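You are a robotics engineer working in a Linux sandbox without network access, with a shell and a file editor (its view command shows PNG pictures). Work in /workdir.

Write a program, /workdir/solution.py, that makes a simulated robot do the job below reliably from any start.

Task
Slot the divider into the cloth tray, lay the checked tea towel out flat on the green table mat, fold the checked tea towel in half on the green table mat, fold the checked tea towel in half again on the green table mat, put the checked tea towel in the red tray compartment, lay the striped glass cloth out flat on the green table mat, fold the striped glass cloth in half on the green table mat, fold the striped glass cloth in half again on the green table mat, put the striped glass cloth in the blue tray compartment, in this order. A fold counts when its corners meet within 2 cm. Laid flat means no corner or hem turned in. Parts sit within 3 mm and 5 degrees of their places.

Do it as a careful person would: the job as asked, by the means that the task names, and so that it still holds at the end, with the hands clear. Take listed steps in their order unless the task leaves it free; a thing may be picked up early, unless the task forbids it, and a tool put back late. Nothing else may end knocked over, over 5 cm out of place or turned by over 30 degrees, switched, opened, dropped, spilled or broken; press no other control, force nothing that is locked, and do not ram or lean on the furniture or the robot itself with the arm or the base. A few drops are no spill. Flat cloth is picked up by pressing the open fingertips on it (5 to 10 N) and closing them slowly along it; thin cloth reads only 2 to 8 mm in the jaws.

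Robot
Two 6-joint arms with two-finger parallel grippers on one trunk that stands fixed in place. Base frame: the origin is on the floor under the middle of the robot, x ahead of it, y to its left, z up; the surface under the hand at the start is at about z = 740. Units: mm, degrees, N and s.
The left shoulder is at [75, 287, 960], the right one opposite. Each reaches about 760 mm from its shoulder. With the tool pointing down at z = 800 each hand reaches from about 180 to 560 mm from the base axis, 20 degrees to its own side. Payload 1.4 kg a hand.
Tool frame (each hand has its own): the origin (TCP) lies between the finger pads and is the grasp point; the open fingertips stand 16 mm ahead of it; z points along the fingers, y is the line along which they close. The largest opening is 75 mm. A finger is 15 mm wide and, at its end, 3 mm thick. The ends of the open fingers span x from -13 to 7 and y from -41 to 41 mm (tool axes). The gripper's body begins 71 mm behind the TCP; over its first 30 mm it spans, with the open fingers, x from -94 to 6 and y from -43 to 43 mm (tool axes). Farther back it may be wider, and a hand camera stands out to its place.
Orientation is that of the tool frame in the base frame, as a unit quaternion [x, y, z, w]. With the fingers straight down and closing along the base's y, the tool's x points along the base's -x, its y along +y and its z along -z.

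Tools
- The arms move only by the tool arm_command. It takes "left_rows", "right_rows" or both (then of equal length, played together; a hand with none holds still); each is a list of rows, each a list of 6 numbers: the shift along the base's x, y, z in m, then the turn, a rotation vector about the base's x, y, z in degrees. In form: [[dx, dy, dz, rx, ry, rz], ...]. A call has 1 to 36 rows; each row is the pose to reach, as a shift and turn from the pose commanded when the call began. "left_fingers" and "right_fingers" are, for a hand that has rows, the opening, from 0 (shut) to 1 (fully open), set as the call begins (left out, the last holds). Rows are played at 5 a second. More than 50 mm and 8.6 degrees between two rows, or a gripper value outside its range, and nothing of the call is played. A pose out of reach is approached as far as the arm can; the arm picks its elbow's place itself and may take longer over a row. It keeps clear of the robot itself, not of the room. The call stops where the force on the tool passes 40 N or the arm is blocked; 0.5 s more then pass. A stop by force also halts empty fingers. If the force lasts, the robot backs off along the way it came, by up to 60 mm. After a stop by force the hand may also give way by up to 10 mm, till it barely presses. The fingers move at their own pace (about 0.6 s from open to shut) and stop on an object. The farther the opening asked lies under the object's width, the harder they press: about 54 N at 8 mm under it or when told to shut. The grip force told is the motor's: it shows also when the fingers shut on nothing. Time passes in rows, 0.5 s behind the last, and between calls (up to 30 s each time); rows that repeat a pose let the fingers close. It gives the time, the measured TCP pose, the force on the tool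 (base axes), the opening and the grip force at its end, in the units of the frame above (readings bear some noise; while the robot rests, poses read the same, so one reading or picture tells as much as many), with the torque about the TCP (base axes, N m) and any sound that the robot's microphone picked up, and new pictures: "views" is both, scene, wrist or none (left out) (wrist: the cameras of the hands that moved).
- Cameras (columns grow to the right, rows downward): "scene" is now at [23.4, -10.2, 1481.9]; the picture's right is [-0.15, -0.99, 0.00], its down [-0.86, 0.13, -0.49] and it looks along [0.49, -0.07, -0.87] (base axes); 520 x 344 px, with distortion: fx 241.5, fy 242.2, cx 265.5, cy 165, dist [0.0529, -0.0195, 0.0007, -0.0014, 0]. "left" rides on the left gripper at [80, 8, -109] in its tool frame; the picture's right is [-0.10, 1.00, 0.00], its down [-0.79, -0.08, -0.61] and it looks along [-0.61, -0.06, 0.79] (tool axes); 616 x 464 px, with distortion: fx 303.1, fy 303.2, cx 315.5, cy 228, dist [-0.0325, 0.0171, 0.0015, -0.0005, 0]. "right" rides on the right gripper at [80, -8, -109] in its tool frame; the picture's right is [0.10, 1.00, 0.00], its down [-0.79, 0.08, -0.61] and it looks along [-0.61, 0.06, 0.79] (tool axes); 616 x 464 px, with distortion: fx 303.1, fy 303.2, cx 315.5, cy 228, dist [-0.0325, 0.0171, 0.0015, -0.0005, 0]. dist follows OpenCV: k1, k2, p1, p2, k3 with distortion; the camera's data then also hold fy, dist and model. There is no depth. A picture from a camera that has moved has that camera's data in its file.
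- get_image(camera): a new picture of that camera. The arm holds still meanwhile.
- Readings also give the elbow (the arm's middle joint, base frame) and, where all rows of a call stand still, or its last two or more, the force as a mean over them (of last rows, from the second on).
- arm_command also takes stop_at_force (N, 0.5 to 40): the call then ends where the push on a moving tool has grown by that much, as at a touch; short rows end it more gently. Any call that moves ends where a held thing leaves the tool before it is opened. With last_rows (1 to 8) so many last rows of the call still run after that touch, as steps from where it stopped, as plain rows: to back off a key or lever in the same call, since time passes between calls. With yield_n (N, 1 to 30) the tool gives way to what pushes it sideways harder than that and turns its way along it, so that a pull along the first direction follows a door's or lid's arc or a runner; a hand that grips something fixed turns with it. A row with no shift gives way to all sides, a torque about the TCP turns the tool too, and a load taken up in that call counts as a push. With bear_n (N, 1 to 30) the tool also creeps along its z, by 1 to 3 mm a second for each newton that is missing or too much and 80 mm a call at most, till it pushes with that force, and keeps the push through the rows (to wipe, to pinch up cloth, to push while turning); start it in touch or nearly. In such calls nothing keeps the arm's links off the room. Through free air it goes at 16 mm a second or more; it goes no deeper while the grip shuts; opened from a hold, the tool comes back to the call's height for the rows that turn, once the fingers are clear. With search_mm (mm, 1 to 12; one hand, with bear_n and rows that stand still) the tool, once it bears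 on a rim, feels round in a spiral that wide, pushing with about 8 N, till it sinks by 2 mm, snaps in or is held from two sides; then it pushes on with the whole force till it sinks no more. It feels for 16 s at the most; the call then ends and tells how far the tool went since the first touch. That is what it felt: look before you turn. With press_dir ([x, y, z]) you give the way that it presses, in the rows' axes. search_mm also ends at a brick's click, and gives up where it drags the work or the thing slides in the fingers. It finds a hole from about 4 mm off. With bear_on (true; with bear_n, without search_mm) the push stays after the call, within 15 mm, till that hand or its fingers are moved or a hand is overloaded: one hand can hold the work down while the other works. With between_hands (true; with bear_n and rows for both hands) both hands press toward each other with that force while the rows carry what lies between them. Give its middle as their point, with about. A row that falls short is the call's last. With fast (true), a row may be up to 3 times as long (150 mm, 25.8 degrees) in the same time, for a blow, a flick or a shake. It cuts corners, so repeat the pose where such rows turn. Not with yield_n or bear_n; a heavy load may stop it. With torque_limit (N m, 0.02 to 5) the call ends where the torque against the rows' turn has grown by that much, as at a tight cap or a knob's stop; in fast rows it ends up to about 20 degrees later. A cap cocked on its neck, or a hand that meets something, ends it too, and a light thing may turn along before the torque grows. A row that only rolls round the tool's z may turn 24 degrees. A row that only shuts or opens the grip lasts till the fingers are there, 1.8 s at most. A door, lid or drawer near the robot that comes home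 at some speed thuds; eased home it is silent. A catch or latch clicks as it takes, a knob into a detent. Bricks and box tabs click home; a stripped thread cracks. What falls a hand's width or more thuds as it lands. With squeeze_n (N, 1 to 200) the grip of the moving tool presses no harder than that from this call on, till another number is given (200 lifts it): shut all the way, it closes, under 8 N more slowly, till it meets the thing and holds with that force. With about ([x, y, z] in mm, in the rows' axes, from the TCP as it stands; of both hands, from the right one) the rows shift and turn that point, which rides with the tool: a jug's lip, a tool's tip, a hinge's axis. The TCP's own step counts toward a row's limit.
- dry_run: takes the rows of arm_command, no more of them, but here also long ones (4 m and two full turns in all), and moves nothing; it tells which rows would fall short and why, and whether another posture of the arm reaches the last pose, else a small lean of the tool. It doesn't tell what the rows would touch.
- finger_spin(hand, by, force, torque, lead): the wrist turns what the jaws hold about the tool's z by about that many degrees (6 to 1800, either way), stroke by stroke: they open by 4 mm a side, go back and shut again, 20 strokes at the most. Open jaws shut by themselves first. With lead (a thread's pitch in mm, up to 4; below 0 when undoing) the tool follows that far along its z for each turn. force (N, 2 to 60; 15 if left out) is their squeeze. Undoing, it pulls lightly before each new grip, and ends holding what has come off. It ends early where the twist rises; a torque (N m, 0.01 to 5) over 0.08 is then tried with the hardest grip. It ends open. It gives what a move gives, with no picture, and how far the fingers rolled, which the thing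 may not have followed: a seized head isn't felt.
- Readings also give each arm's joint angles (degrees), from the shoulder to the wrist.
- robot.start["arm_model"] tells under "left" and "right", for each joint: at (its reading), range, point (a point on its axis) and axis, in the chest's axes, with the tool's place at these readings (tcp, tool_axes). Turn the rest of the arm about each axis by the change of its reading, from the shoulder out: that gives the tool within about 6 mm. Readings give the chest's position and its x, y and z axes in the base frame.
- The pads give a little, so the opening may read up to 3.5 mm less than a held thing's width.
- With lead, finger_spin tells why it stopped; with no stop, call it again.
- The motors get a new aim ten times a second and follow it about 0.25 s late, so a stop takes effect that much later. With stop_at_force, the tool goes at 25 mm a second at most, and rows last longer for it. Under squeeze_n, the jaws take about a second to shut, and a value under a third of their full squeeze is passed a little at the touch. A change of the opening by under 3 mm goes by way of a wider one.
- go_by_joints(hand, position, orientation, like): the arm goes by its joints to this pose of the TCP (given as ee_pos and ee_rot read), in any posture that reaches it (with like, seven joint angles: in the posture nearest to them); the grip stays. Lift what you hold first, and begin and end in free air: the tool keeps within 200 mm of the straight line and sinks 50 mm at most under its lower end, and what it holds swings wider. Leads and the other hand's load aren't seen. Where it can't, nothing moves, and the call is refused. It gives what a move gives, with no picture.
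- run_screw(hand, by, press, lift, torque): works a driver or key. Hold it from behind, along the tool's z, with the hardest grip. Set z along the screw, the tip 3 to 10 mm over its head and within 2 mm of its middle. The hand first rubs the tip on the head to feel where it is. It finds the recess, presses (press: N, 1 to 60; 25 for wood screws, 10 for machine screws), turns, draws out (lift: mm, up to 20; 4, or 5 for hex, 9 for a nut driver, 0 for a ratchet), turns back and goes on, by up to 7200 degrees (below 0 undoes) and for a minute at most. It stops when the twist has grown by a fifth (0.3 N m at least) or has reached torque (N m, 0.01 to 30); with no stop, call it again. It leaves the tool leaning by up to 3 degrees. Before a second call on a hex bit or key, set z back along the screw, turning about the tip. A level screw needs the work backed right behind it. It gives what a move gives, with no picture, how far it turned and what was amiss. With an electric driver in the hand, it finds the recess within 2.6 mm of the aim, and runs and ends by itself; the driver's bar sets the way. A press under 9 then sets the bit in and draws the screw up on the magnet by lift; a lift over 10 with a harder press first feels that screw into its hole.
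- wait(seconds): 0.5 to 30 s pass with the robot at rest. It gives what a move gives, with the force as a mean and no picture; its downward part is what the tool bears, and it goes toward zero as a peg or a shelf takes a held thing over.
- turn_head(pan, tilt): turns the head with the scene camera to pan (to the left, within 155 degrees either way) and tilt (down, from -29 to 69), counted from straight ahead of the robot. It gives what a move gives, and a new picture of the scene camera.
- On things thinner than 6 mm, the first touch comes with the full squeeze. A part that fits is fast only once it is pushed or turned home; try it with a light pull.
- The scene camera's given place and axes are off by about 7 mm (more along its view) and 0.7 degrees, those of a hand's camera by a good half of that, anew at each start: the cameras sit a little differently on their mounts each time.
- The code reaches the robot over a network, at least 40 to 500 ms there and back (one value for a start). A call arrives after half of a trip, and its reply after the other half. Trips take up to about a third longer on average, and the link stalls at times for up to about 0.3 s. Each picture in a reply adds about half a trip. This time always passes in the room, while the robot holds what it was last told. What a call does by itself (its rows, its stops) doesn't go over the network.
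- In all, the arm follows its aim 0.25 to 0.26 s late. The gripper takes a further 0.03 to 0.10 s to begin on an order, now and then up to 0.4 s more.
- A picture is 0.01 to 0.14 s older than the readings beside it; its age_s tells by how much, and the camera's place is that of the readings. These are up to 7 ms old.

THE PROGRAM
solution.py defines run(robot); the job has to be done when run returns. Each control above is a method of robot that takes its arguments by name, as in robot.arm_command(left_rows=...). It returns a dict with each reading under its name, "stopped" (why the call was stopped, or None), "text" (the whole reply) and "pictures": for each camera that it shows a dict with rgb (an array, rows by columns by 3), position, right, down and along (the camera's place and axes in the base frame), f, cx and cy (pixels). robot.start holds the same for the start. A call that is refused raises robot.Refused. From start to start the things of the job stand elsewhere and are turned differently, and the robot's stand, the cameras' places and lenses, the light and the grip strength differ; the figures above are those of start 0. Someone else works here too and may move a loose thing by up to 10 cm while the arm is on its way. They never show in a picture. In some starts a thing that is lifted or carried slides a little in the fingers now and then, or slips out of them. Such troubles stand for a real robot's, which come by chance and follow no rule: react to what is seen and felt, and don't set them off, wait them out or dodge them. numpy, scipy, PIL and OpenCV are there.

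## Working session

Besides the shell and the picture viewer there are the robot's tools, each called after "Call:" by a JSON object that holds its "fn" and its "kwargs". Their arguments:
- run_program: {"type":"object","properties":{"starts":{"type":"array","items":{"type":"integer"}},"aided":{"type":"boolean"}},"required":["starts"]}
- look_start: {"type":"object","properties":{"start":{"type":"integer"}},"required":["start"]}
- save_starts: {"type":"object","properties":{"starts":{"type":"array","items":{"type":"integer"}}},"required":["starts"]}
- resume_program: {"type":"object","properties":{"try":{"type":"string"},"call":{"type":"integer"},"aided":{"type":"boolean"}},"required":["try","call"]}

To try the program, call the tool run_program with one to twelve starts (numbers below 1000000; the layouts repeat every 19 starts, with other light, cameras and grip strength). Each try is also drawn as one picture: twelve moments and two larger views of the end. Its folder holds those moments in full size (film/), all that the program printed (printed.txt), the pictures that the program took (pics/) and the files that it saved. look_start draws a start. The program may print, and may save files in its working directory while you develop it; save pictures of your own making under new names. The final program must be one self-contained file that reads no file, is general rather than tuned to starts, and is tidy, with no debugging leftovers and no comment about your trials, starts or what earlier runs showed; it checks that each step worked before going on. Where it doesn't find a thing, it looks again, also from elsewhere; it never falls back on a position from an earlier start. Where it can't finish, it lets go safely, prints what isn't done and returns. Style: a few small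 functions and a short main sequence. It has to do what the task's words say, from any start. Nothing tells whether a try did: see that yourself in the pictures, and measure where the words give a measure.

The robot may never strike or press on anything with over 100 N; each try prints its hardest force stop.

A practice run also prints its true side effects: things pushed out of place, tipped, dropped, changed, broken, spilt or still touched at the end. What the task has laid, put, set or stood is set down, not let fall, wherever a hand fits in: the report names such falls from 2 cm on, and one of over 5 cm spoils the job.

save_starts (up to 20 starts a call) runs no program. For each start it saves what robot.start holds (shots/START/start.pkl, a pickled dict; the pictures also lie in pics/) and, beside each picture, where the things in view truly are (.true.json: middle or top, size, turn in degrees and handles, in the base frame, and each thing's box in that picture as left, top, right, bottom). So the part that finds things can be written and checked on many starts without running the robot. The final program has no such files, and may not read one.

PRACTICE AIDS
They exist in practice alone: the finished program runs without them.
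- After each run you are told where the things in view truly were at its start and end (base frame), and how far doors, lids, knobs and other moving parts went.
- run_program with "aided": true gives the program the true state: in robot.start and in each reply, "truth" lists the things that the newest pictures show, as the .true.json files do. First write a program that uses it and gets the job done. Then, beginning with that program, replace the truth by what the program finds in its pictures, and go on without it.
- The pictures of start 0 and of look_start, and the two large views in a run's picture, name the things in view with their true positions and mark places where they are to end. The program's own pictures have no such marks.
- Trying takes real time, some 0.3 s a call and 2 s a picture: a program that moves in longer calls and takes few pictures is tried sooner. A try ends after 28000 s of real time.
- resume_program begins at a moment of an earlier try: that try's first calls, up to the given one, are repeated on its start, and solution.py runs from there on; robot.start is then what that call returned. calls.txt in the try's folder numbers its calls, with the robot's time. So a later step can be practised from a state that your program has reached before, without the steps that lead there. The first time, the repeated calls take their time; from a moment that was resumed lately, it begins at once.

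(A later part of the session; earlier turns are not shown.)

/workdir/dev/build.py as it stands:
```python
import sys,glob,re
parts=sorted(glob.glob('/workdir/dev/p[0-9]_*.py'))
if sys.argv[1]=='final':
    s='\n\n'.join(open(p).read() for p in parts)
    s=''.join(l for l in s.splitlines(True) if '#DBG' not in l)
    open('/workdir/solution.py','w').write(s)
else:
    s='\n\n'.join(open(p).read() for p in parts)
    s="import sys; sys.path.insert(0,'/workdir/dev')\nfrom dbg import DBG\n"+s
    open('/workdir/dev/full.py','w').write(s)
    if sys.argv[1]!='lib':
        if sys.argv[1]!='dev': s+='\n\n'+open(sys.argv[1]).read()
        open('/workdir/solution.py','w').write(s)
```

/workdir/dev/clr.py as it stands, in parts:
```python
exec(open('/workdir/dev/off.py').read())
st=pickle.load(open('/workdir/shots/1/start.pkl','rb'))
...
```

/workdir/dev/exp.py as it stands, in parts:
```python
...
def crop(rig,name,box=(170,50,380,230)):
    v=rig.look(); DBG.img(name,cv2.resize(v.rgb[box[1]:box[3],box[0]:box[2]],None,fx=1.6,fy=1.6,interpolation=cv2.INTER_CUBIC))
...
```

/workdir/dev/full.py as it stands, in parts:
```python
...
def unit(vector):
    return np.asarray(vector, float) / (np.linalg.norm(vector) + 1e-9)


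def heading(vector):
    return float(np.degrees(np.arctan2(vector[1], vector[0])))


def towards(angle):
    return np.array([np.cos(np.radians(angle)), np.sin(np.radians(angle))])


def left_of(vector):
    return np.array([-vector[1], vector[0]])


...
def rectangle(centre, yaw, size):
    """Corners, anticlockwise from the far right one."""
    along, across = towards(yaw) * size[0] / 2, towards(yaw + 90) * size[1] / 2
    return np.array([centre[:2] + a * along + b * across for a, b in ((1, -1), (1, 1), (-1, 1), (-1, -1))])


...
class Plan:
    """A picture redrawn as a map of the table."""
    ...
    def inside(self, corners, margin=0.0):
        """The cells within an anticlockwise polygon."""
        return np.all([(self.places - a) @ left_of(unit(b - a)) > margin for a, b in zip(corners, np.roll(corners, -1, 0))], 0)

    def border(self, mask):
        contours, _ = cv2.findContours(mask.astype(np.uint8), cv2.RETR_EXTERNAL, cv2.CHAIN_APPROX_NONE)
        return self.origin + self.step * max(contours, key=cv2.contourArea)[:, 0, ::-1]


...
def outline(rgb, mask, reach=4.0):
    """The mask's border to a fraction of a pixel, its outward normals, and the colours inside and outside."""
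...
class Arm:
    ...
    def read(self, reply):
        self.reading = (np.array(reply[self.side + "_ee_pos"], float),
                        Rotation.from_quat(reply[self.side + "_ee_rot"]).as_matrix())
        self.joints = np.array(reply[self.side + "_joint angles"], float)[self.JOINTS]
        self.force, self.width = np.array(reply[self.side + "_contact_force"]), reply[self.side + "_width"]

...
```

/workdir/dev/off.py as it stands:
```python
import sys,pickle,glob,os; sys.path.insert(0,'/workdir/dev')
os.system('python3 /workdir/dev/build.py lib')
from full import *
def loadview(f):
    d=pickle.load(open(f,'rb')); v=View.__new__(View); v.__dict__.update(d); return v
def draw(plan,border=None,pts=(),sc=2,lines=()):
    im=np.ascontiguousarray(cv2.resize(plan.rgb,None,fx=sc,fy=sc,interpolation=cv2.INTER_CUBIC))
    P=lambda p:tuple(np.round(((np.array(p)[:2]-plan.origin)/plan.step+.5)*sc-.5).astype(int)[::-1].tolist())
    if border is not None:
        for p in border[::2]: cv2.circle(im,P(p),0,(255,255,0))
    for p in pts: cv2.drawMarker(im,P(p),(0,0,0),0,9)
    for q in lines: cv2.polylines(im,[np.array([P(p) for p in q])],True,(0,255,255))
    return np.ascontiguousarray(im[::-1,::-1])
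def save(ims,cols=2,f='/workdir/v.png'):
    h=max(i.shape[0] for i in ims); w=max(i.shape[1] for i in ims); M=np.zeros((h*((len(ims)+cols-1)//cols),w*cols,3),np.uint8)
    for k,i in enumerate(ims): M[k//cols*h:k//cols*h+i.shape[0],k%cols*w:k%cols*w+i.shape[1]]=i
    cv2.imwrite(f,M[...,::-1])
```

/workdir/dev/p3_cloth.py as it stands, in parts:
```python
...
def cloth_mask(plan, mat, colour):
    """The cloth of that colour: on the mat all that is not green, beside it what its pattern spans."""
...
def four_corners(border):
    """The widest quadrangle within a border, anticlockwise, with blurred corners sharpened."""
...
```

View /workdir/v.png

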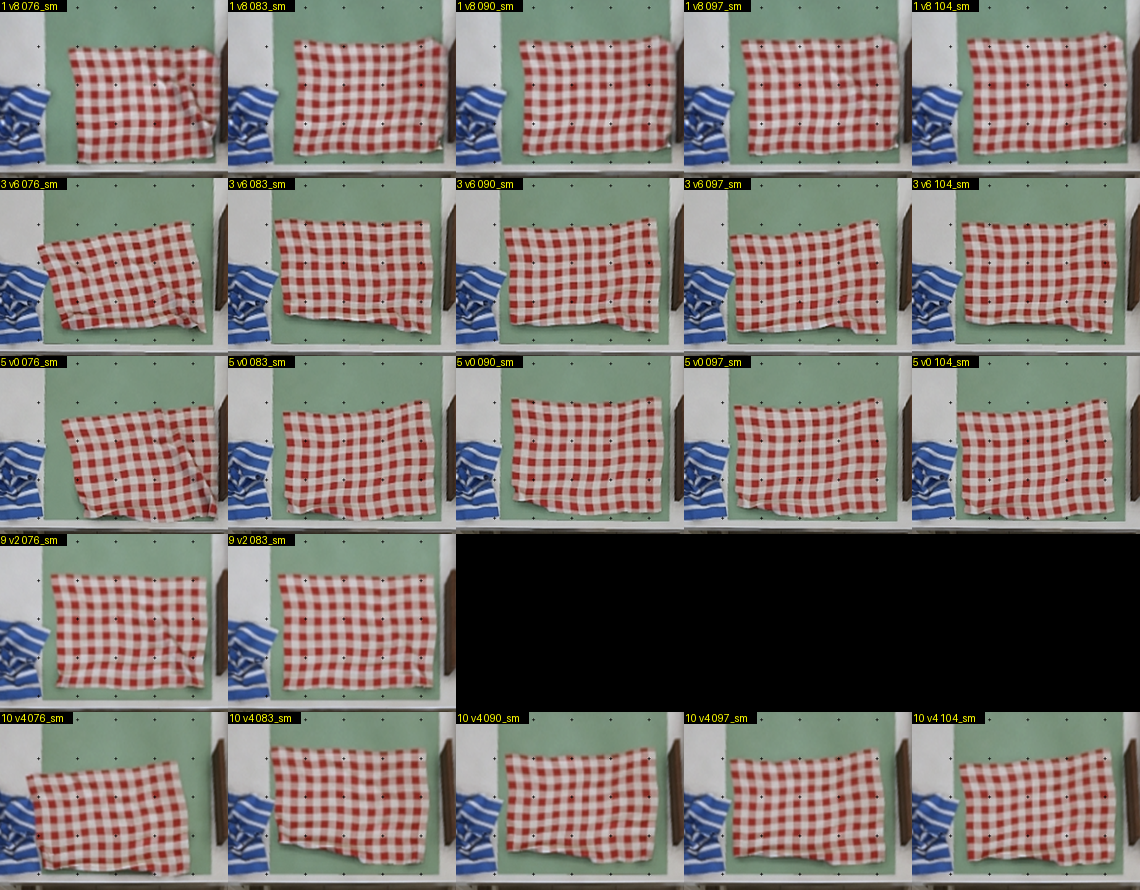

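```bash
cd /workdir; for s in 1 3 5 9 10; do echo == $s; awk '/MARK flat/{f=1} /MARK half/{f=0} f' runs/029_start$s/log.txt | grep "touch\|pinch.grip\|lay_by\|sweep_off |\|!" | cut -c15-150 | sed -n '2p;3p;5p;7,8p;10,13p'; done
```

```text
== 1
 touch |r [599.4 -38.  769.3] e[0.8 1.4 2.9] Fz1 w37.9 t0.1 
 touch |r [593.4 -40.7 757.8] e[-4.5  0.  -2.6] Fz6 w37.9 t-0.1 
 pinch.grip |r [594.2 -41.1 757.6] e[-3.6 -0.4 -2.8] Fz7 w2.3 t-0.3 
 touch |l [346.6 -53.5 768.3] e[-0.8 -1.3  1.9] Fz0 w38.4 t-0.3 
 touch |l [343.8 -48.7 760.9] e[-4.4  2.3  0.4] Fz7 w38.4 t0.6 
 pinch.grip |l [346.5 -49.6 761.1] e[-1.8  1.4  0.6] Fz7 w2.1 t0.1 
 lay_by_crease |r [593.5  40.6 954.8] e[-2.6 -0.7 -2.5] Fz-3 w2.3 t25.4 |l [341.2  41.1 957.3] e[ 0.2  1.  -1.2] Fz-0 w2.0 t-14.3 
 lay_by_crease |r [ 606.  -181.8  763.6] e[0.4 1.7 1.9] Fz1 w2.3 t24.2 |l [ 357.4 -184.9  770.2] e[ 3.  -0.4  7.3] Fz2 w2.0 t-15.3 
 sweep_off |r [ 605.7 -223.6  803.4] e[-2.  -0.2 -3.3] Fz-3 w16.3 t24.3 |l [ 355.9 -221.   800.5] e[-0.6  3.4 -7.4] Fz-1 w15.6 t-14.3 
== 3
 touch |r [577.7 -23.  770.2] e[1.3 0.8 3.8] Fz0 w45.5 t0.0 
 touch |r [572.3 -26.3 758.9] e[-2.8 -1.8 -1.4] Fz7 w45.5 t-0.3 
 pinch.grip |r [573.1 -25.9 759.1] e[-2.  -1.4 -1.3] Fz8 w2.9 t-0.3 
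 touch |l [365.2 -31.4 770. ] e[ 1.6 -0.7  3.5] Fz-0 w46.2 t-0.4 
 touch |l [360.4 -27.3 761. ] e[-1.6  2.8  0.6] Fz7 w46.3 t0.7 
 pinch.grip |l [361.5 -27.5 761. ] e[-0.5  2.5  0.6] Fz7 w2.1 t1.0 
 lay_by_crease |r [575.6  55.5 954.1] e[ 0.1 -0.2 -0.4] Fz-1 w2.5 t26.0 |l [359.3  61.9 954.2] e[ 0.6  1.5 -1.4] Fz-0 w2.1 t-13.9 
 lay_by_crease |r [ 582.3 -165.7  763.8] e[1.5 0.2 2.1] Fz1 w2.5 t24.4 |l [ 369.5 -158.9  767. ] e[1.4 2.2 4.1] Fz0 w2.1 t-15.2 
 sweep_off |r [ 581.  -203.7  800.8] e[-1.2  2.2 -5.9] Fz-1 w15.6 t24.2 |l [ 368.9 -199.2  802.5] e[-0.4  1.8 -5.4] Fz-3 w16.0 t-14.4 
== 5
 touch |r [552.8 -15.  770. ] e[-1.2 -0.9  3.6] Fz1 w37.7 t0.4 
 touch |r [548.5 -16.3 759.3] e[-6.7 -3.2 -1. ] Fz9 w37.6 t-0.8 
 pinch.grip |r [551.6 -12.2 760. ] e[-3.7  0.9 -0.4] Fz8 w1.8 t-0.2 
 touch |l [321.3 -28.6 767.4] e[-2.  -0.9  0.9] Fz-0 w38.1 t-0.0 
 touch |l [321.  -24.9 761.2] e[-4.4  1.8  0.7] Fz9 w37.9 t0.3 
 pinch.grip |l [322.6 -25.5 761.2] e[-2.8  1.2  0.7] Fz8 w2.3 t-0.0 
 lay_by_crease |r [551.   63.6 951.6] e[ 0.1 -1.2 -1.6] Fz-1 w1.8 t24.0 |l [316.8  63.3 954.2] e[ 0.6  0.4 -0.2] Fz0 w2.3 t-14.4 
 lay_by_crease |r [ 563.5 -154.8  767.8] e[1.6 0.4 6.1] Fz2 w1.8 t24.3 |l [ 332.9 -156.9  765.9] e[1.7 0.  3. ] Fz0 w2.3 t-14.9 
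 sweep_off |r [ 562.4 -194.7  801.1] e[-1.8  0.4 -5.6] Fz-2 w15.8 t24.2 |l [ 333.8 -195.4  804.7] e[ 0.2  1.4 -3.2] Fz-0 w16.1 t-14.4 
== 9
touch |r [591.5 -31.8 771.4] e[1.4 1.1 5.1] Fz1 w45.5 t0.2 
touch |r [583.9 -34.8 758.5] e[-4.8 -0.8 -1.9] Fz7 w45.5 t-0.4 
pinch.grip |r [586.2 -33.4 758.8] e[-2.5  0.6 -1.5] Fz7 w2.2 t-0.1 
touch |l [341.9 -33.6 769.3] e[ 2.1 -1.2  2.9] Fz1 w46.1 t-0.5 
touch |l [337.4 -29.  761. ] e[-0.4  2.2  0.6] Fz9 w45.9 t0.4 
pinch.grip |l [339.4 -33.4 760.8] e[ 1.6 -2.2  0.3] Fz6 w2.3 t-0.6 
lay_by_crease |r [589.7  46.5 958.4] e[-2.5 -2.  -0.7] Fz-2 w2.3 t27.8 |l [338.3  59.8 958.3] e[ 0.2 -1.2 -1.9] Fz-0 w2.3 t-14.5 
lay_by_crease |r [ 592.9 -175.2  764.7] e[3.2 3.3 3. ] Fz-0 w2.3 t24.4 |l [ 340.7 -166.   767.1] e[ 1.2 -0.   4.3] Fz0 w2.3 t-15.1 
sweep_off |r [ 588.4 -218.   801.7] e[-1.3  0.4 -5. ] Fz-1 w16.4 t24.0 |l [ 339.  -204.8  803.1] e[-0.4  1.2 -4.8] Fz-2 w15.4 t-14.4 
== 10
 touch |r [574.6 -16.3 769.8] e[1.1 1.  3.5] Fz1 w37.7 t0.2 
 touch |r [569.8 -18.7 759.2] e[-2.7 -0.3 -1.1] Fz8 w37.7 t-0.0 
 pinch.grip |r [571.  -19.1 759.2] e[-1.5 -0.7 -1.1] Fz7 w2.1 t-0.1 
 touch |l [358.8 -34.2 768.4] e[ 1.6 -0.8  1.9] Fz0 w38.0 t-0.2 
 touch |l [353.7 -30.1 760. ] e[-1.9  2.6 -0.5] Fz7 w38.0 t0.7 
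 pinch.grip |l [354.9 -26.8 760.1] e[-0.7  5.9 -0.3] Fz8 w1.7 t1.7 
 lay_by_crease |r [567.4  61.9 954.4] e[-1.6 -0.6 -1.2] Fz-2 w2.1 t23.8 |l [348.4  60.1 953.9] e[-0.3  2.1 -2.9] Fz-1 w1.6 t-14.2 
 lay_by_crease |r [ 586.1 -160.6  763.7] e[ 2.6 -0.5  2. ] Fz2 w2.1 t24.0 |l [ 368.9 -162.9  765.6] e[1.7 1.4 2.7] Fz1 w1.6 t-14.8 
 sweep_off |r [ 585.2 -199.9  802.5] e[-1.3  0.1 -4.2] Fz-1 w15.9 t24.2 |l [ 371.  -204.4  803.8] e[ 0.7 -0.2 -4.1] Fz-0 w15.9 t-14.6 
```

```bash
cd /workdir; cat >> dev/p3_cloth.py <<'E'


def matched(corners, goal):
    """The corners in the order of the goal's."""
    return max((np.roll(corners, k, 0) for k in range(4)), key=lambda c: ((c - c.mean(0)) * (goal - goal.mean(0))).sum())


def yaw_of(corners):
    return heading(corners[0] + corners[1] - corners[2] - corners[3] - left_of(corners[1] + corners[2] - corners[0] - corners[3]))


def sides_of(corners):
    """Lengths of the far, left, near and right sides."""
    return np.linalg.norm(np.roll(corners, -1, 0) - corners, axis=1)


class Shape:
    """A cloth's outline on the table; its corners run anticlockwise from the far right one."""

    def __init__(self, plan, mask, mat):
        self.border, self.area = plan.border(mask), mask.sum() * plan.step ** 2
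        self.middle, self.on_mat = plan.places[mask].mean(0), plan.inside(mat)[mask].mean()
        self.corners = matched(four_corners(self.border), mat)

    def depths(self, points):
        """How far the points lie inside the outline."""
        return np.array([cv2.pointPolygonTest(self.border.astype(np.float32), tuple(map(float, p)), True) for p in points])

    def fit(self, size):
        """The rectangle of that size that hugs the outline best, and by how much each side falls short of it."""
        def outside(pose):
            local = (self.border[::3] - pose[:2]) @ np.array([towards(pose[2]), towards(pose[2] + 90)]).T
            return (np.abs(local) - np.divide(size, 2)).max(1)

        pose = least_squares(lambda x: np.where((d := outside(x)) > 0, d, -3 * np.log1p(np.abs(d) / 3)),
                             np.r_[self.corners.mean(0), yaw_of(self.corners)], diff_step=None, x_scale=[1, 1, 0.3]).x
        corners = rectangle(pose, pose[2], size)
        return corners, np.array([-self.depths(np.linspace(corners[k], corners[(k + 1) % 4], 25)) for k in range(4)])

    def span(self, a, b):
        """Where the line through two points leaves the cloth."""
        along = unit(b - a)
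        reach = ((self.border - a) @ along)[np.abs((self.border - a) @ left_of(along)) < 10]
        return a + along * (reach.min() + 2), a + along * (reach.max() - 2)
E
python3 - <<'E'
import re
p='/workdir/dev/p4_fold.py'; s=open(p).read()
s=re.sub(r'def matched\(.*?\n\n\n','',s,1,flags=re.S); open(p,'w').write(s)
E
cat > /tmp/a.py <<'E'
exec(open('/workdir/dev/off.py').read())
ims=[]
for f in sorted(glob.glob('/workdir/runs/020_*/x_*_sm.png')+glob.glob('/workdir/runs/029_*/x_*_sm.png')):
    v=loadview(f.replace('x_','v_').replace('sm.png','scene.pkl')); p=Plan(v); m=cloth_mask(p,v.mat,'red'); s=Shape(p,m,v.mat)
    c,g=s.fit((300,400)); t=f.split('/')[3][:3]+f.split('start')[1][:-7].replace('/x','')
    if g.max()<26 and len(ims)<24:
        im=draw(p,None,(),1,[c])[80:320,150:410].copy(); cv2.putText(im,f'{t} {g.max():.0f} {g.min():.0f} {s.area/1200:.0f}',(2,12),0,.42,(0,0,0)); ims.append(im)
    print(t,g.max(1).round(),round(g.min()),round(s.area/1200),end=' | ')
save(ims,6)
E
python3 /tmp/a.py
```

```text
0200_077 [12.  7. 10. 12.] -8 99 | 0200_084 [12.  2.  7. 12.] -8 103 | 0200_091 [13.  4.  7. 13.] -11 101 | 0201_077 [11. 15. 15. 11.] -9 99 | 0201_084 [7. 6. 6. 7.] -9 101 | 0201_091 [5. 5. 7. 7.] -9 102 | 02012_077 [16.  8. 14. 16.] -5 98 | 02012_084 [13.  6.  8. 13.] -8 101 | 0202_079 [269. 309. 309.  38.] -9 25 | 0202_086 [232. 272. 272.  77.] -7 28 | 0202_093 [211. 241. 241.  65.] -9 35 | 0202_100 [189. 242. 242.  67.] -5 37 | 0202_109 [189. 242. 242.  67.] -6 37 | 02023_077 [18.  8.  9. 18.] -5 98 | 02023_084 [13.  5.  5. 13.] -8 102 | 02023_091 [5. 3. 7. 7.] -8 103 | 02023_098 [7. 6. 4. 7.] -8 103 | 0203_073 [50. 35. 70. 66.] -4 82 | 0203_080 [11. 18. 18. 12.] -4 95 | 0203_087 [10.  7.  9. 10.] -9 100 | 0204_077 [19.  7. 10. 19.] -7 98 | 0204_084 [6. 4.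 9. 9.] -7 102 | 0204_091 [7. 3. 6. 6.] -7 102 | 0204_098 [6. 4. 6. 6.] -8 102 | 0204_105 [10.  5.  6. 10.] -8 102 | 0208_077 [24. 25. 25. 24.] -4 93 | 0208_084 [ 7.  6. 13. 13.] -6 101 | 0291_076 [23. 44. 44. 15.] -2 91 | 0291_083 [16. 24. 13. 11.] -4 94 | 0291_090 [11. 21. 14. 14.] -4 96 | 0291_097 [14. 11. 11. 14.] -5 99 | 0291_104 [14.  6. 13. 14.] -6 101 | 02910_076 [15. 52. 52. 15.] -2 89 | 02910_083 [ 7. 50. 50. 13.] -6 95 | 02910_090 [13. 42. 42. 26.] -3 90 | 02910_097 [15. 41. 42. 12.] -4 91 | 02910_104 [12. 43. 44. 23.] -4 90 | 0293_076 [10. 76. 76. 14.] -4 83 | 0293_083 [12. 55. 55. 12.] -8 90 | 0293_090 [13. 45. 45. 17.] -3 88 | 0293_097 [42. 40. 17. 20.] -4 87 | 0293_104 [12. 40. 40. 18.] -2 90 | 0295_076 [ 9. 56. 56. 31.] -2 85 | 0295_083 [17. 36. 36. 13.] -3 91 | 0295_090 [11. 38. 38. 14.] -6 95 | 0295_097 [14. 38. 38. 14.] -5 93 | 0295_104 [14. 33. 33. 14.] -2 93 | 0299_076 [ 7. 15. 12. 12.] -8 98 | 0299_083 [ 7.  5. 11. 11.] -10 101 | <stdin>:3: DeprecationWarning: 'count' is passed as positional argument
```

View /workdir/v.png

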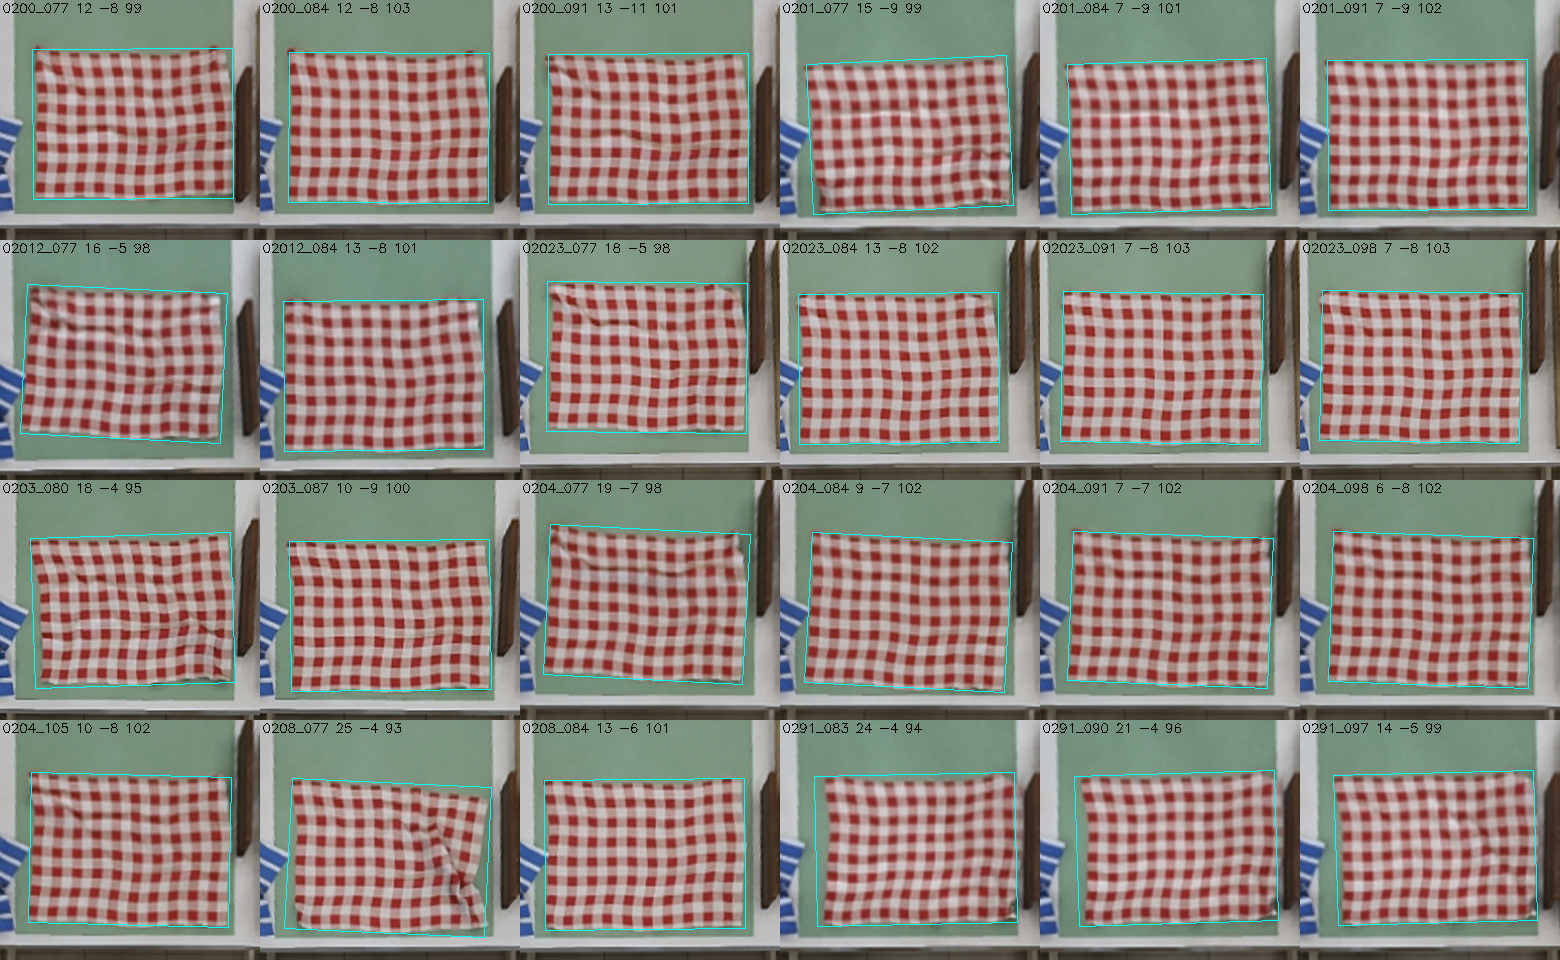

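```bash
cd /workdir; for s in 28 30 27; do echo == $s; awk '/ bar /{f=1} f' runs/017_start$s/log.txt | grep -v "^\[[0-9]* [0-9]*s\] tray\|pic" | grep "slot \|!\|held\|left the\|grip\|stop\|seated" | head -14 | cut -c1-175; done; python3 - <<'E'
from PIL import Image
import glob
M=Image.new('RGB',(1280,800))
for k,s in enumerate((28,30,27)):
    M.paste(Image.open(f'/workdir/runs/017_start{s}/film.png').crop((640,600,1280,1000)),(640*(k%2),400*(k//2)))
M.paste(Image.open(f'/workdir/runs/017_start28/film.png').crop((0,600,640,1000)),(640,400))
M.save('/workdir/v.png')
E
```

```text
== 28
[36 43s]   . take_divider.grip |r [ 416.3 -274.9  785.8] e[0.1 0.8 0.8] F[-1.4  0.   1. ] w13.7 
[38 48s] slot [14. 32. 48.  6.  0.] [11.4 34.8 48.6  6.2 -0.3]
[39 48s] held [ 0. -0. -0.] [-0.  0.  0.]
[40 50s]   . go |r [ 592.5 -372.9  843.5] e[0. 0. 0.] F[-3.8 -0.8 -0.5] w0.0 stopped in row 1 (right hand): the held thing left the tool; the commanded pose is now the measure
[40 50s]     ! ['stopped in row 1 (right hand): the held thing left the tool; the commanded pose is now the measured one']
[40 50s] slot [ 9.  0. 46.  6.  0.] [ 4.2 36.2 49.   5.6 -0.5]
[41 54s] slot [ 9.  0. 20.  6.  0.] [ 9.3 -1.5 19.   6.1 -0.2]
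[43 57s] slot [-8.  0. 20.  6.  0.] [-6.2 -0.4 20.7  6.1 -0.2]
[44 62s] slot [-7.  0. 14.  0.  0.] [-6.9  1.2 17.5  0.2 -0. ]
[45 63s] slot [ 0.  0. -7.  0.  0.] [-3.9  0.9 13.4  0.   0.7]
[47 65s]   . slot_divider.grip |r [ 562.  -368.5  804.2] e[ 2.6  5.3 21.6] F[ 2.1 -0.2 -0.2] w34.0 
[49 70s]   . divider_is_seated |r [ 522.  -428.9  882.6] e[1.4 0.2 2.6] F[ 0.7 -0.4  1.2] w34.0 
== 30
[36 42s]   . take_divider.grip |r [ 427.7 -266.8  785.7] e[-0.5  1.4  0.7] F[-0.5  0.3 -0.4] w13.3 
[38 46s] slot [14. 32. 48.  6.  0.] [10.4 28.7 47.2  5.2  0.3]
[39 46s] held [ 3.   1.9 -2.6] [-0.  -0.   0.2]
[40 48s] slot [ 9.  0. 46.  6.  0.] [ 5.9 -1.6 41.   5.1  0.4]
[41 53s] slot [ 9.  0. 20.  6.  0.] [ 7.  -3.5 15.1  5.4  0.3]
[43 56s] slot [-8.  0. 20.  6.  0.] [ 5.7 -2.4 17.9  7.6 -0.5]
[44 61s] slot [-7.  0. 14.  0.  0.] [ 5.   0.9 16.9  3.4 -0.1]
[45 65s] slot [-9.  0. 14.  0.  0.] [ 0.6  0.9 16.6  2.1  0. ]
[46 67s] slot [ 0.  0. -7.  0.  0.] [0.4 0.8 6.5 1.7 0.3]
[48 68s]   . slot_divider.grip |r [ 513.  -361.1  790.5] e[ 2.2 -0.6  6.4] F[ 5.3  1.9 -1. ] w34.5 
[50 72s]   . divider_is_seated |r [ 473.4 -418.1  878.6] e[ 0.4  0.8 -1.4] F[ 1.4 -0.9  0.2] w34.5 
== 27
[36 45s]   . take_divider.grip |r [ 403.2 -276.8  786.9] e[1.1 0.2 1.9] F[0.6 0.9 1.3] w13.4 
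[38 50s] slot [14. 32. 48.  6.  0.] [ 9.8 36.4 42.7  6.2 -0.7]
[39 50s] held [-0.7 -0.5 -1.9] [-0.  -0.   0.3]
[40 52s] slot [ 9.  0. 46.  6.  0.] [ 5.7 -1.6 40.9  5.5  0.2]
[41 57s] slot [ 9.  0. 20.  6.  0.] [ 5.8  0.1 36.1  5.5  0.4]
[42 61s] slot [13.  0. 20.  6.  0.] [ 7.8  3.  35.9  5.3  0.4]
[43 66s] slot [24.  0. 20.  6.  0.] [22.9  0.2 20.5  6.   0.3]
[45 70s] slot [-8.  0. 20.  6.  0.] [ 8.9 -3.2 16.7  7.9 -0.7]
[46 74s] slot [-7.  0. 14.  0.  0.] [ 7.8 -0.2 20.3  3.6 -0.4]
[47 79s] slot [-9.  0. 14.  0.  0.] [ 6.3  1.6 17.8  3.3 -0.3]
[48 81s] slot [ 0.  0. -7.  0.  0.] [ 9.3  2.4  9.   3.4 -0.4]
[51 84s] slot [14. 32. 48.  6.  0.] [13.2 37.2 48.2  6.1 -0.6]
[52 84s] held [ 0.6 -1.7 -1.1] [0.  0.  0.3]
[53 86s] slot [ 9.  0. 46.  6.  0.] [ 6.3 -6.5 30.9  5.7 -0.3]
```

View /workdir/v.png

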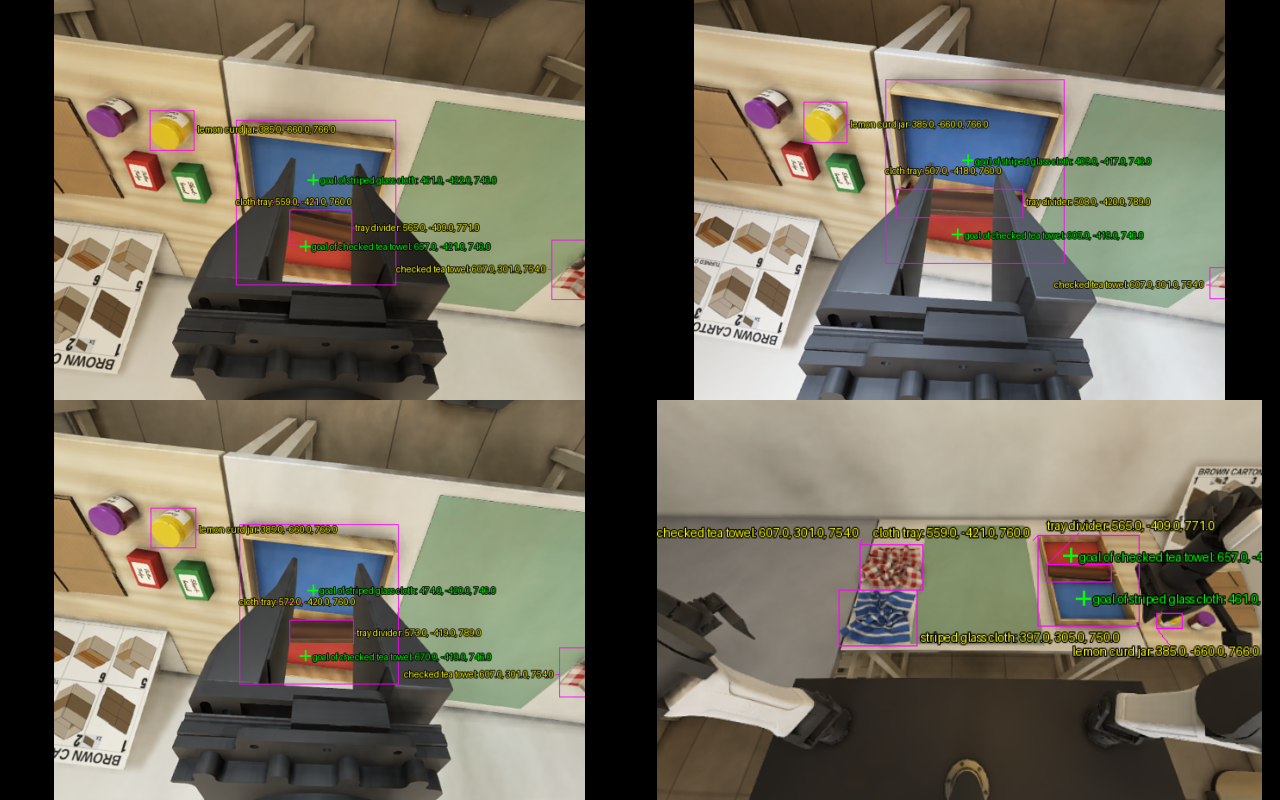

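```bash
cd /workdir; for d in runs/017_start*; do echo -n "${d:14} "; grep "slot \[-8\|slot \[ 0.  0. -7" $d/log.txt | head -2 | sed 's/.*\] \[/[/' | tr '\n' ' '; grep " divider \[" $d/log.txt | tail -1 | cut -c1-90; done
```

```text
20 [-1.3  0.1 16.9  6.8 -0.5] [-0.4  0.4 -0.9  0.3 -0.2] [50 68s] divider [ 506.3 -430.3  766.4] -91.72 [ 0.1 -0.2] 0.83 190
21 [-2.4  0.3 18.7  6.8 -0.2] [-0.6  0.5  4.1  0.9  0.1] [50 71s] divider [ 502.7 -433.1  767.2] -89.94 [-0.2 -0.3] 0.79 238
22 [-2.4 -0.8 17.2  6.  -0.3] [-1.5  0.1  1.4  0.1 -0.2] [50 72s] divider [ 512.1 -437.1  768.3] -89.96 [0.1 0. ] 1.09 245
23 24 [-0.8 -0.3 17.3  6.5 -0.5] [ 0.2  1.2 -1.3  0.5 -0.2] [50 71s] divider [ 551.1 -425.7  768.8] -88.18 [ 0.  -0.1] 0.71 210
25 [ 5.4 -0.5 17.7  7.9 -0.6] [-0.7  0.2  0.2 -0.   0. ] [50 87s] divider [ 512.2 -414.   767.9] -91.18 [ 0.8 -0.1] 0.74 185
26 [-1.4  0.  17.5  6.7 -0.6] [-0.2  1.4 -0.7  0.5 -0.3] [50 94s] divider [ 536.1 -421.1  768.8] -89.17 [-0.2 -0.2] 1.06 229
27 [ 8.9 -3.2 16.7  7.9 -0.7] [ 9.3  2.4  9.   3.4 -0.4] [73 127s] divider [ 567.8 -425.2  786.9] -89.58 [ 8.2 -0.3] 2.14 244
28 [-6.2 -0.4 20.7  6.1 -0.2] [-3.9  0.9 13.4  0.   0.7] [58 81s] divider [728.  -73.9 766. ] 29.66 [0. 0.] 1.8 66
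29 [-2.2  0.6 16.7  6.3 -0.5] [-1.5  1.2  0.6  0.4 -0.3] [50 71s] divider [ 548.8 -421.2  767.1] -88.97 [ 0.2 -0.1] 0.38 176
30 [ 5.7 -2.4 17.9  7.6 -0.5] [0.4 0.8 6.5 1.7 0.3] [51 72s] divider [ 510.3 -424.1  779.6] -90.35 [2.2 0.1] 4.11 223
31 [ 1.9  0.4 19.1  7.1 -0.5] [ 2.9  1.   3.2  1.2 -0.2] [50 67s] divider [ 508.5 -433.4  768.9] -89.77 [-0.2 -0.2] 1.0 190
```

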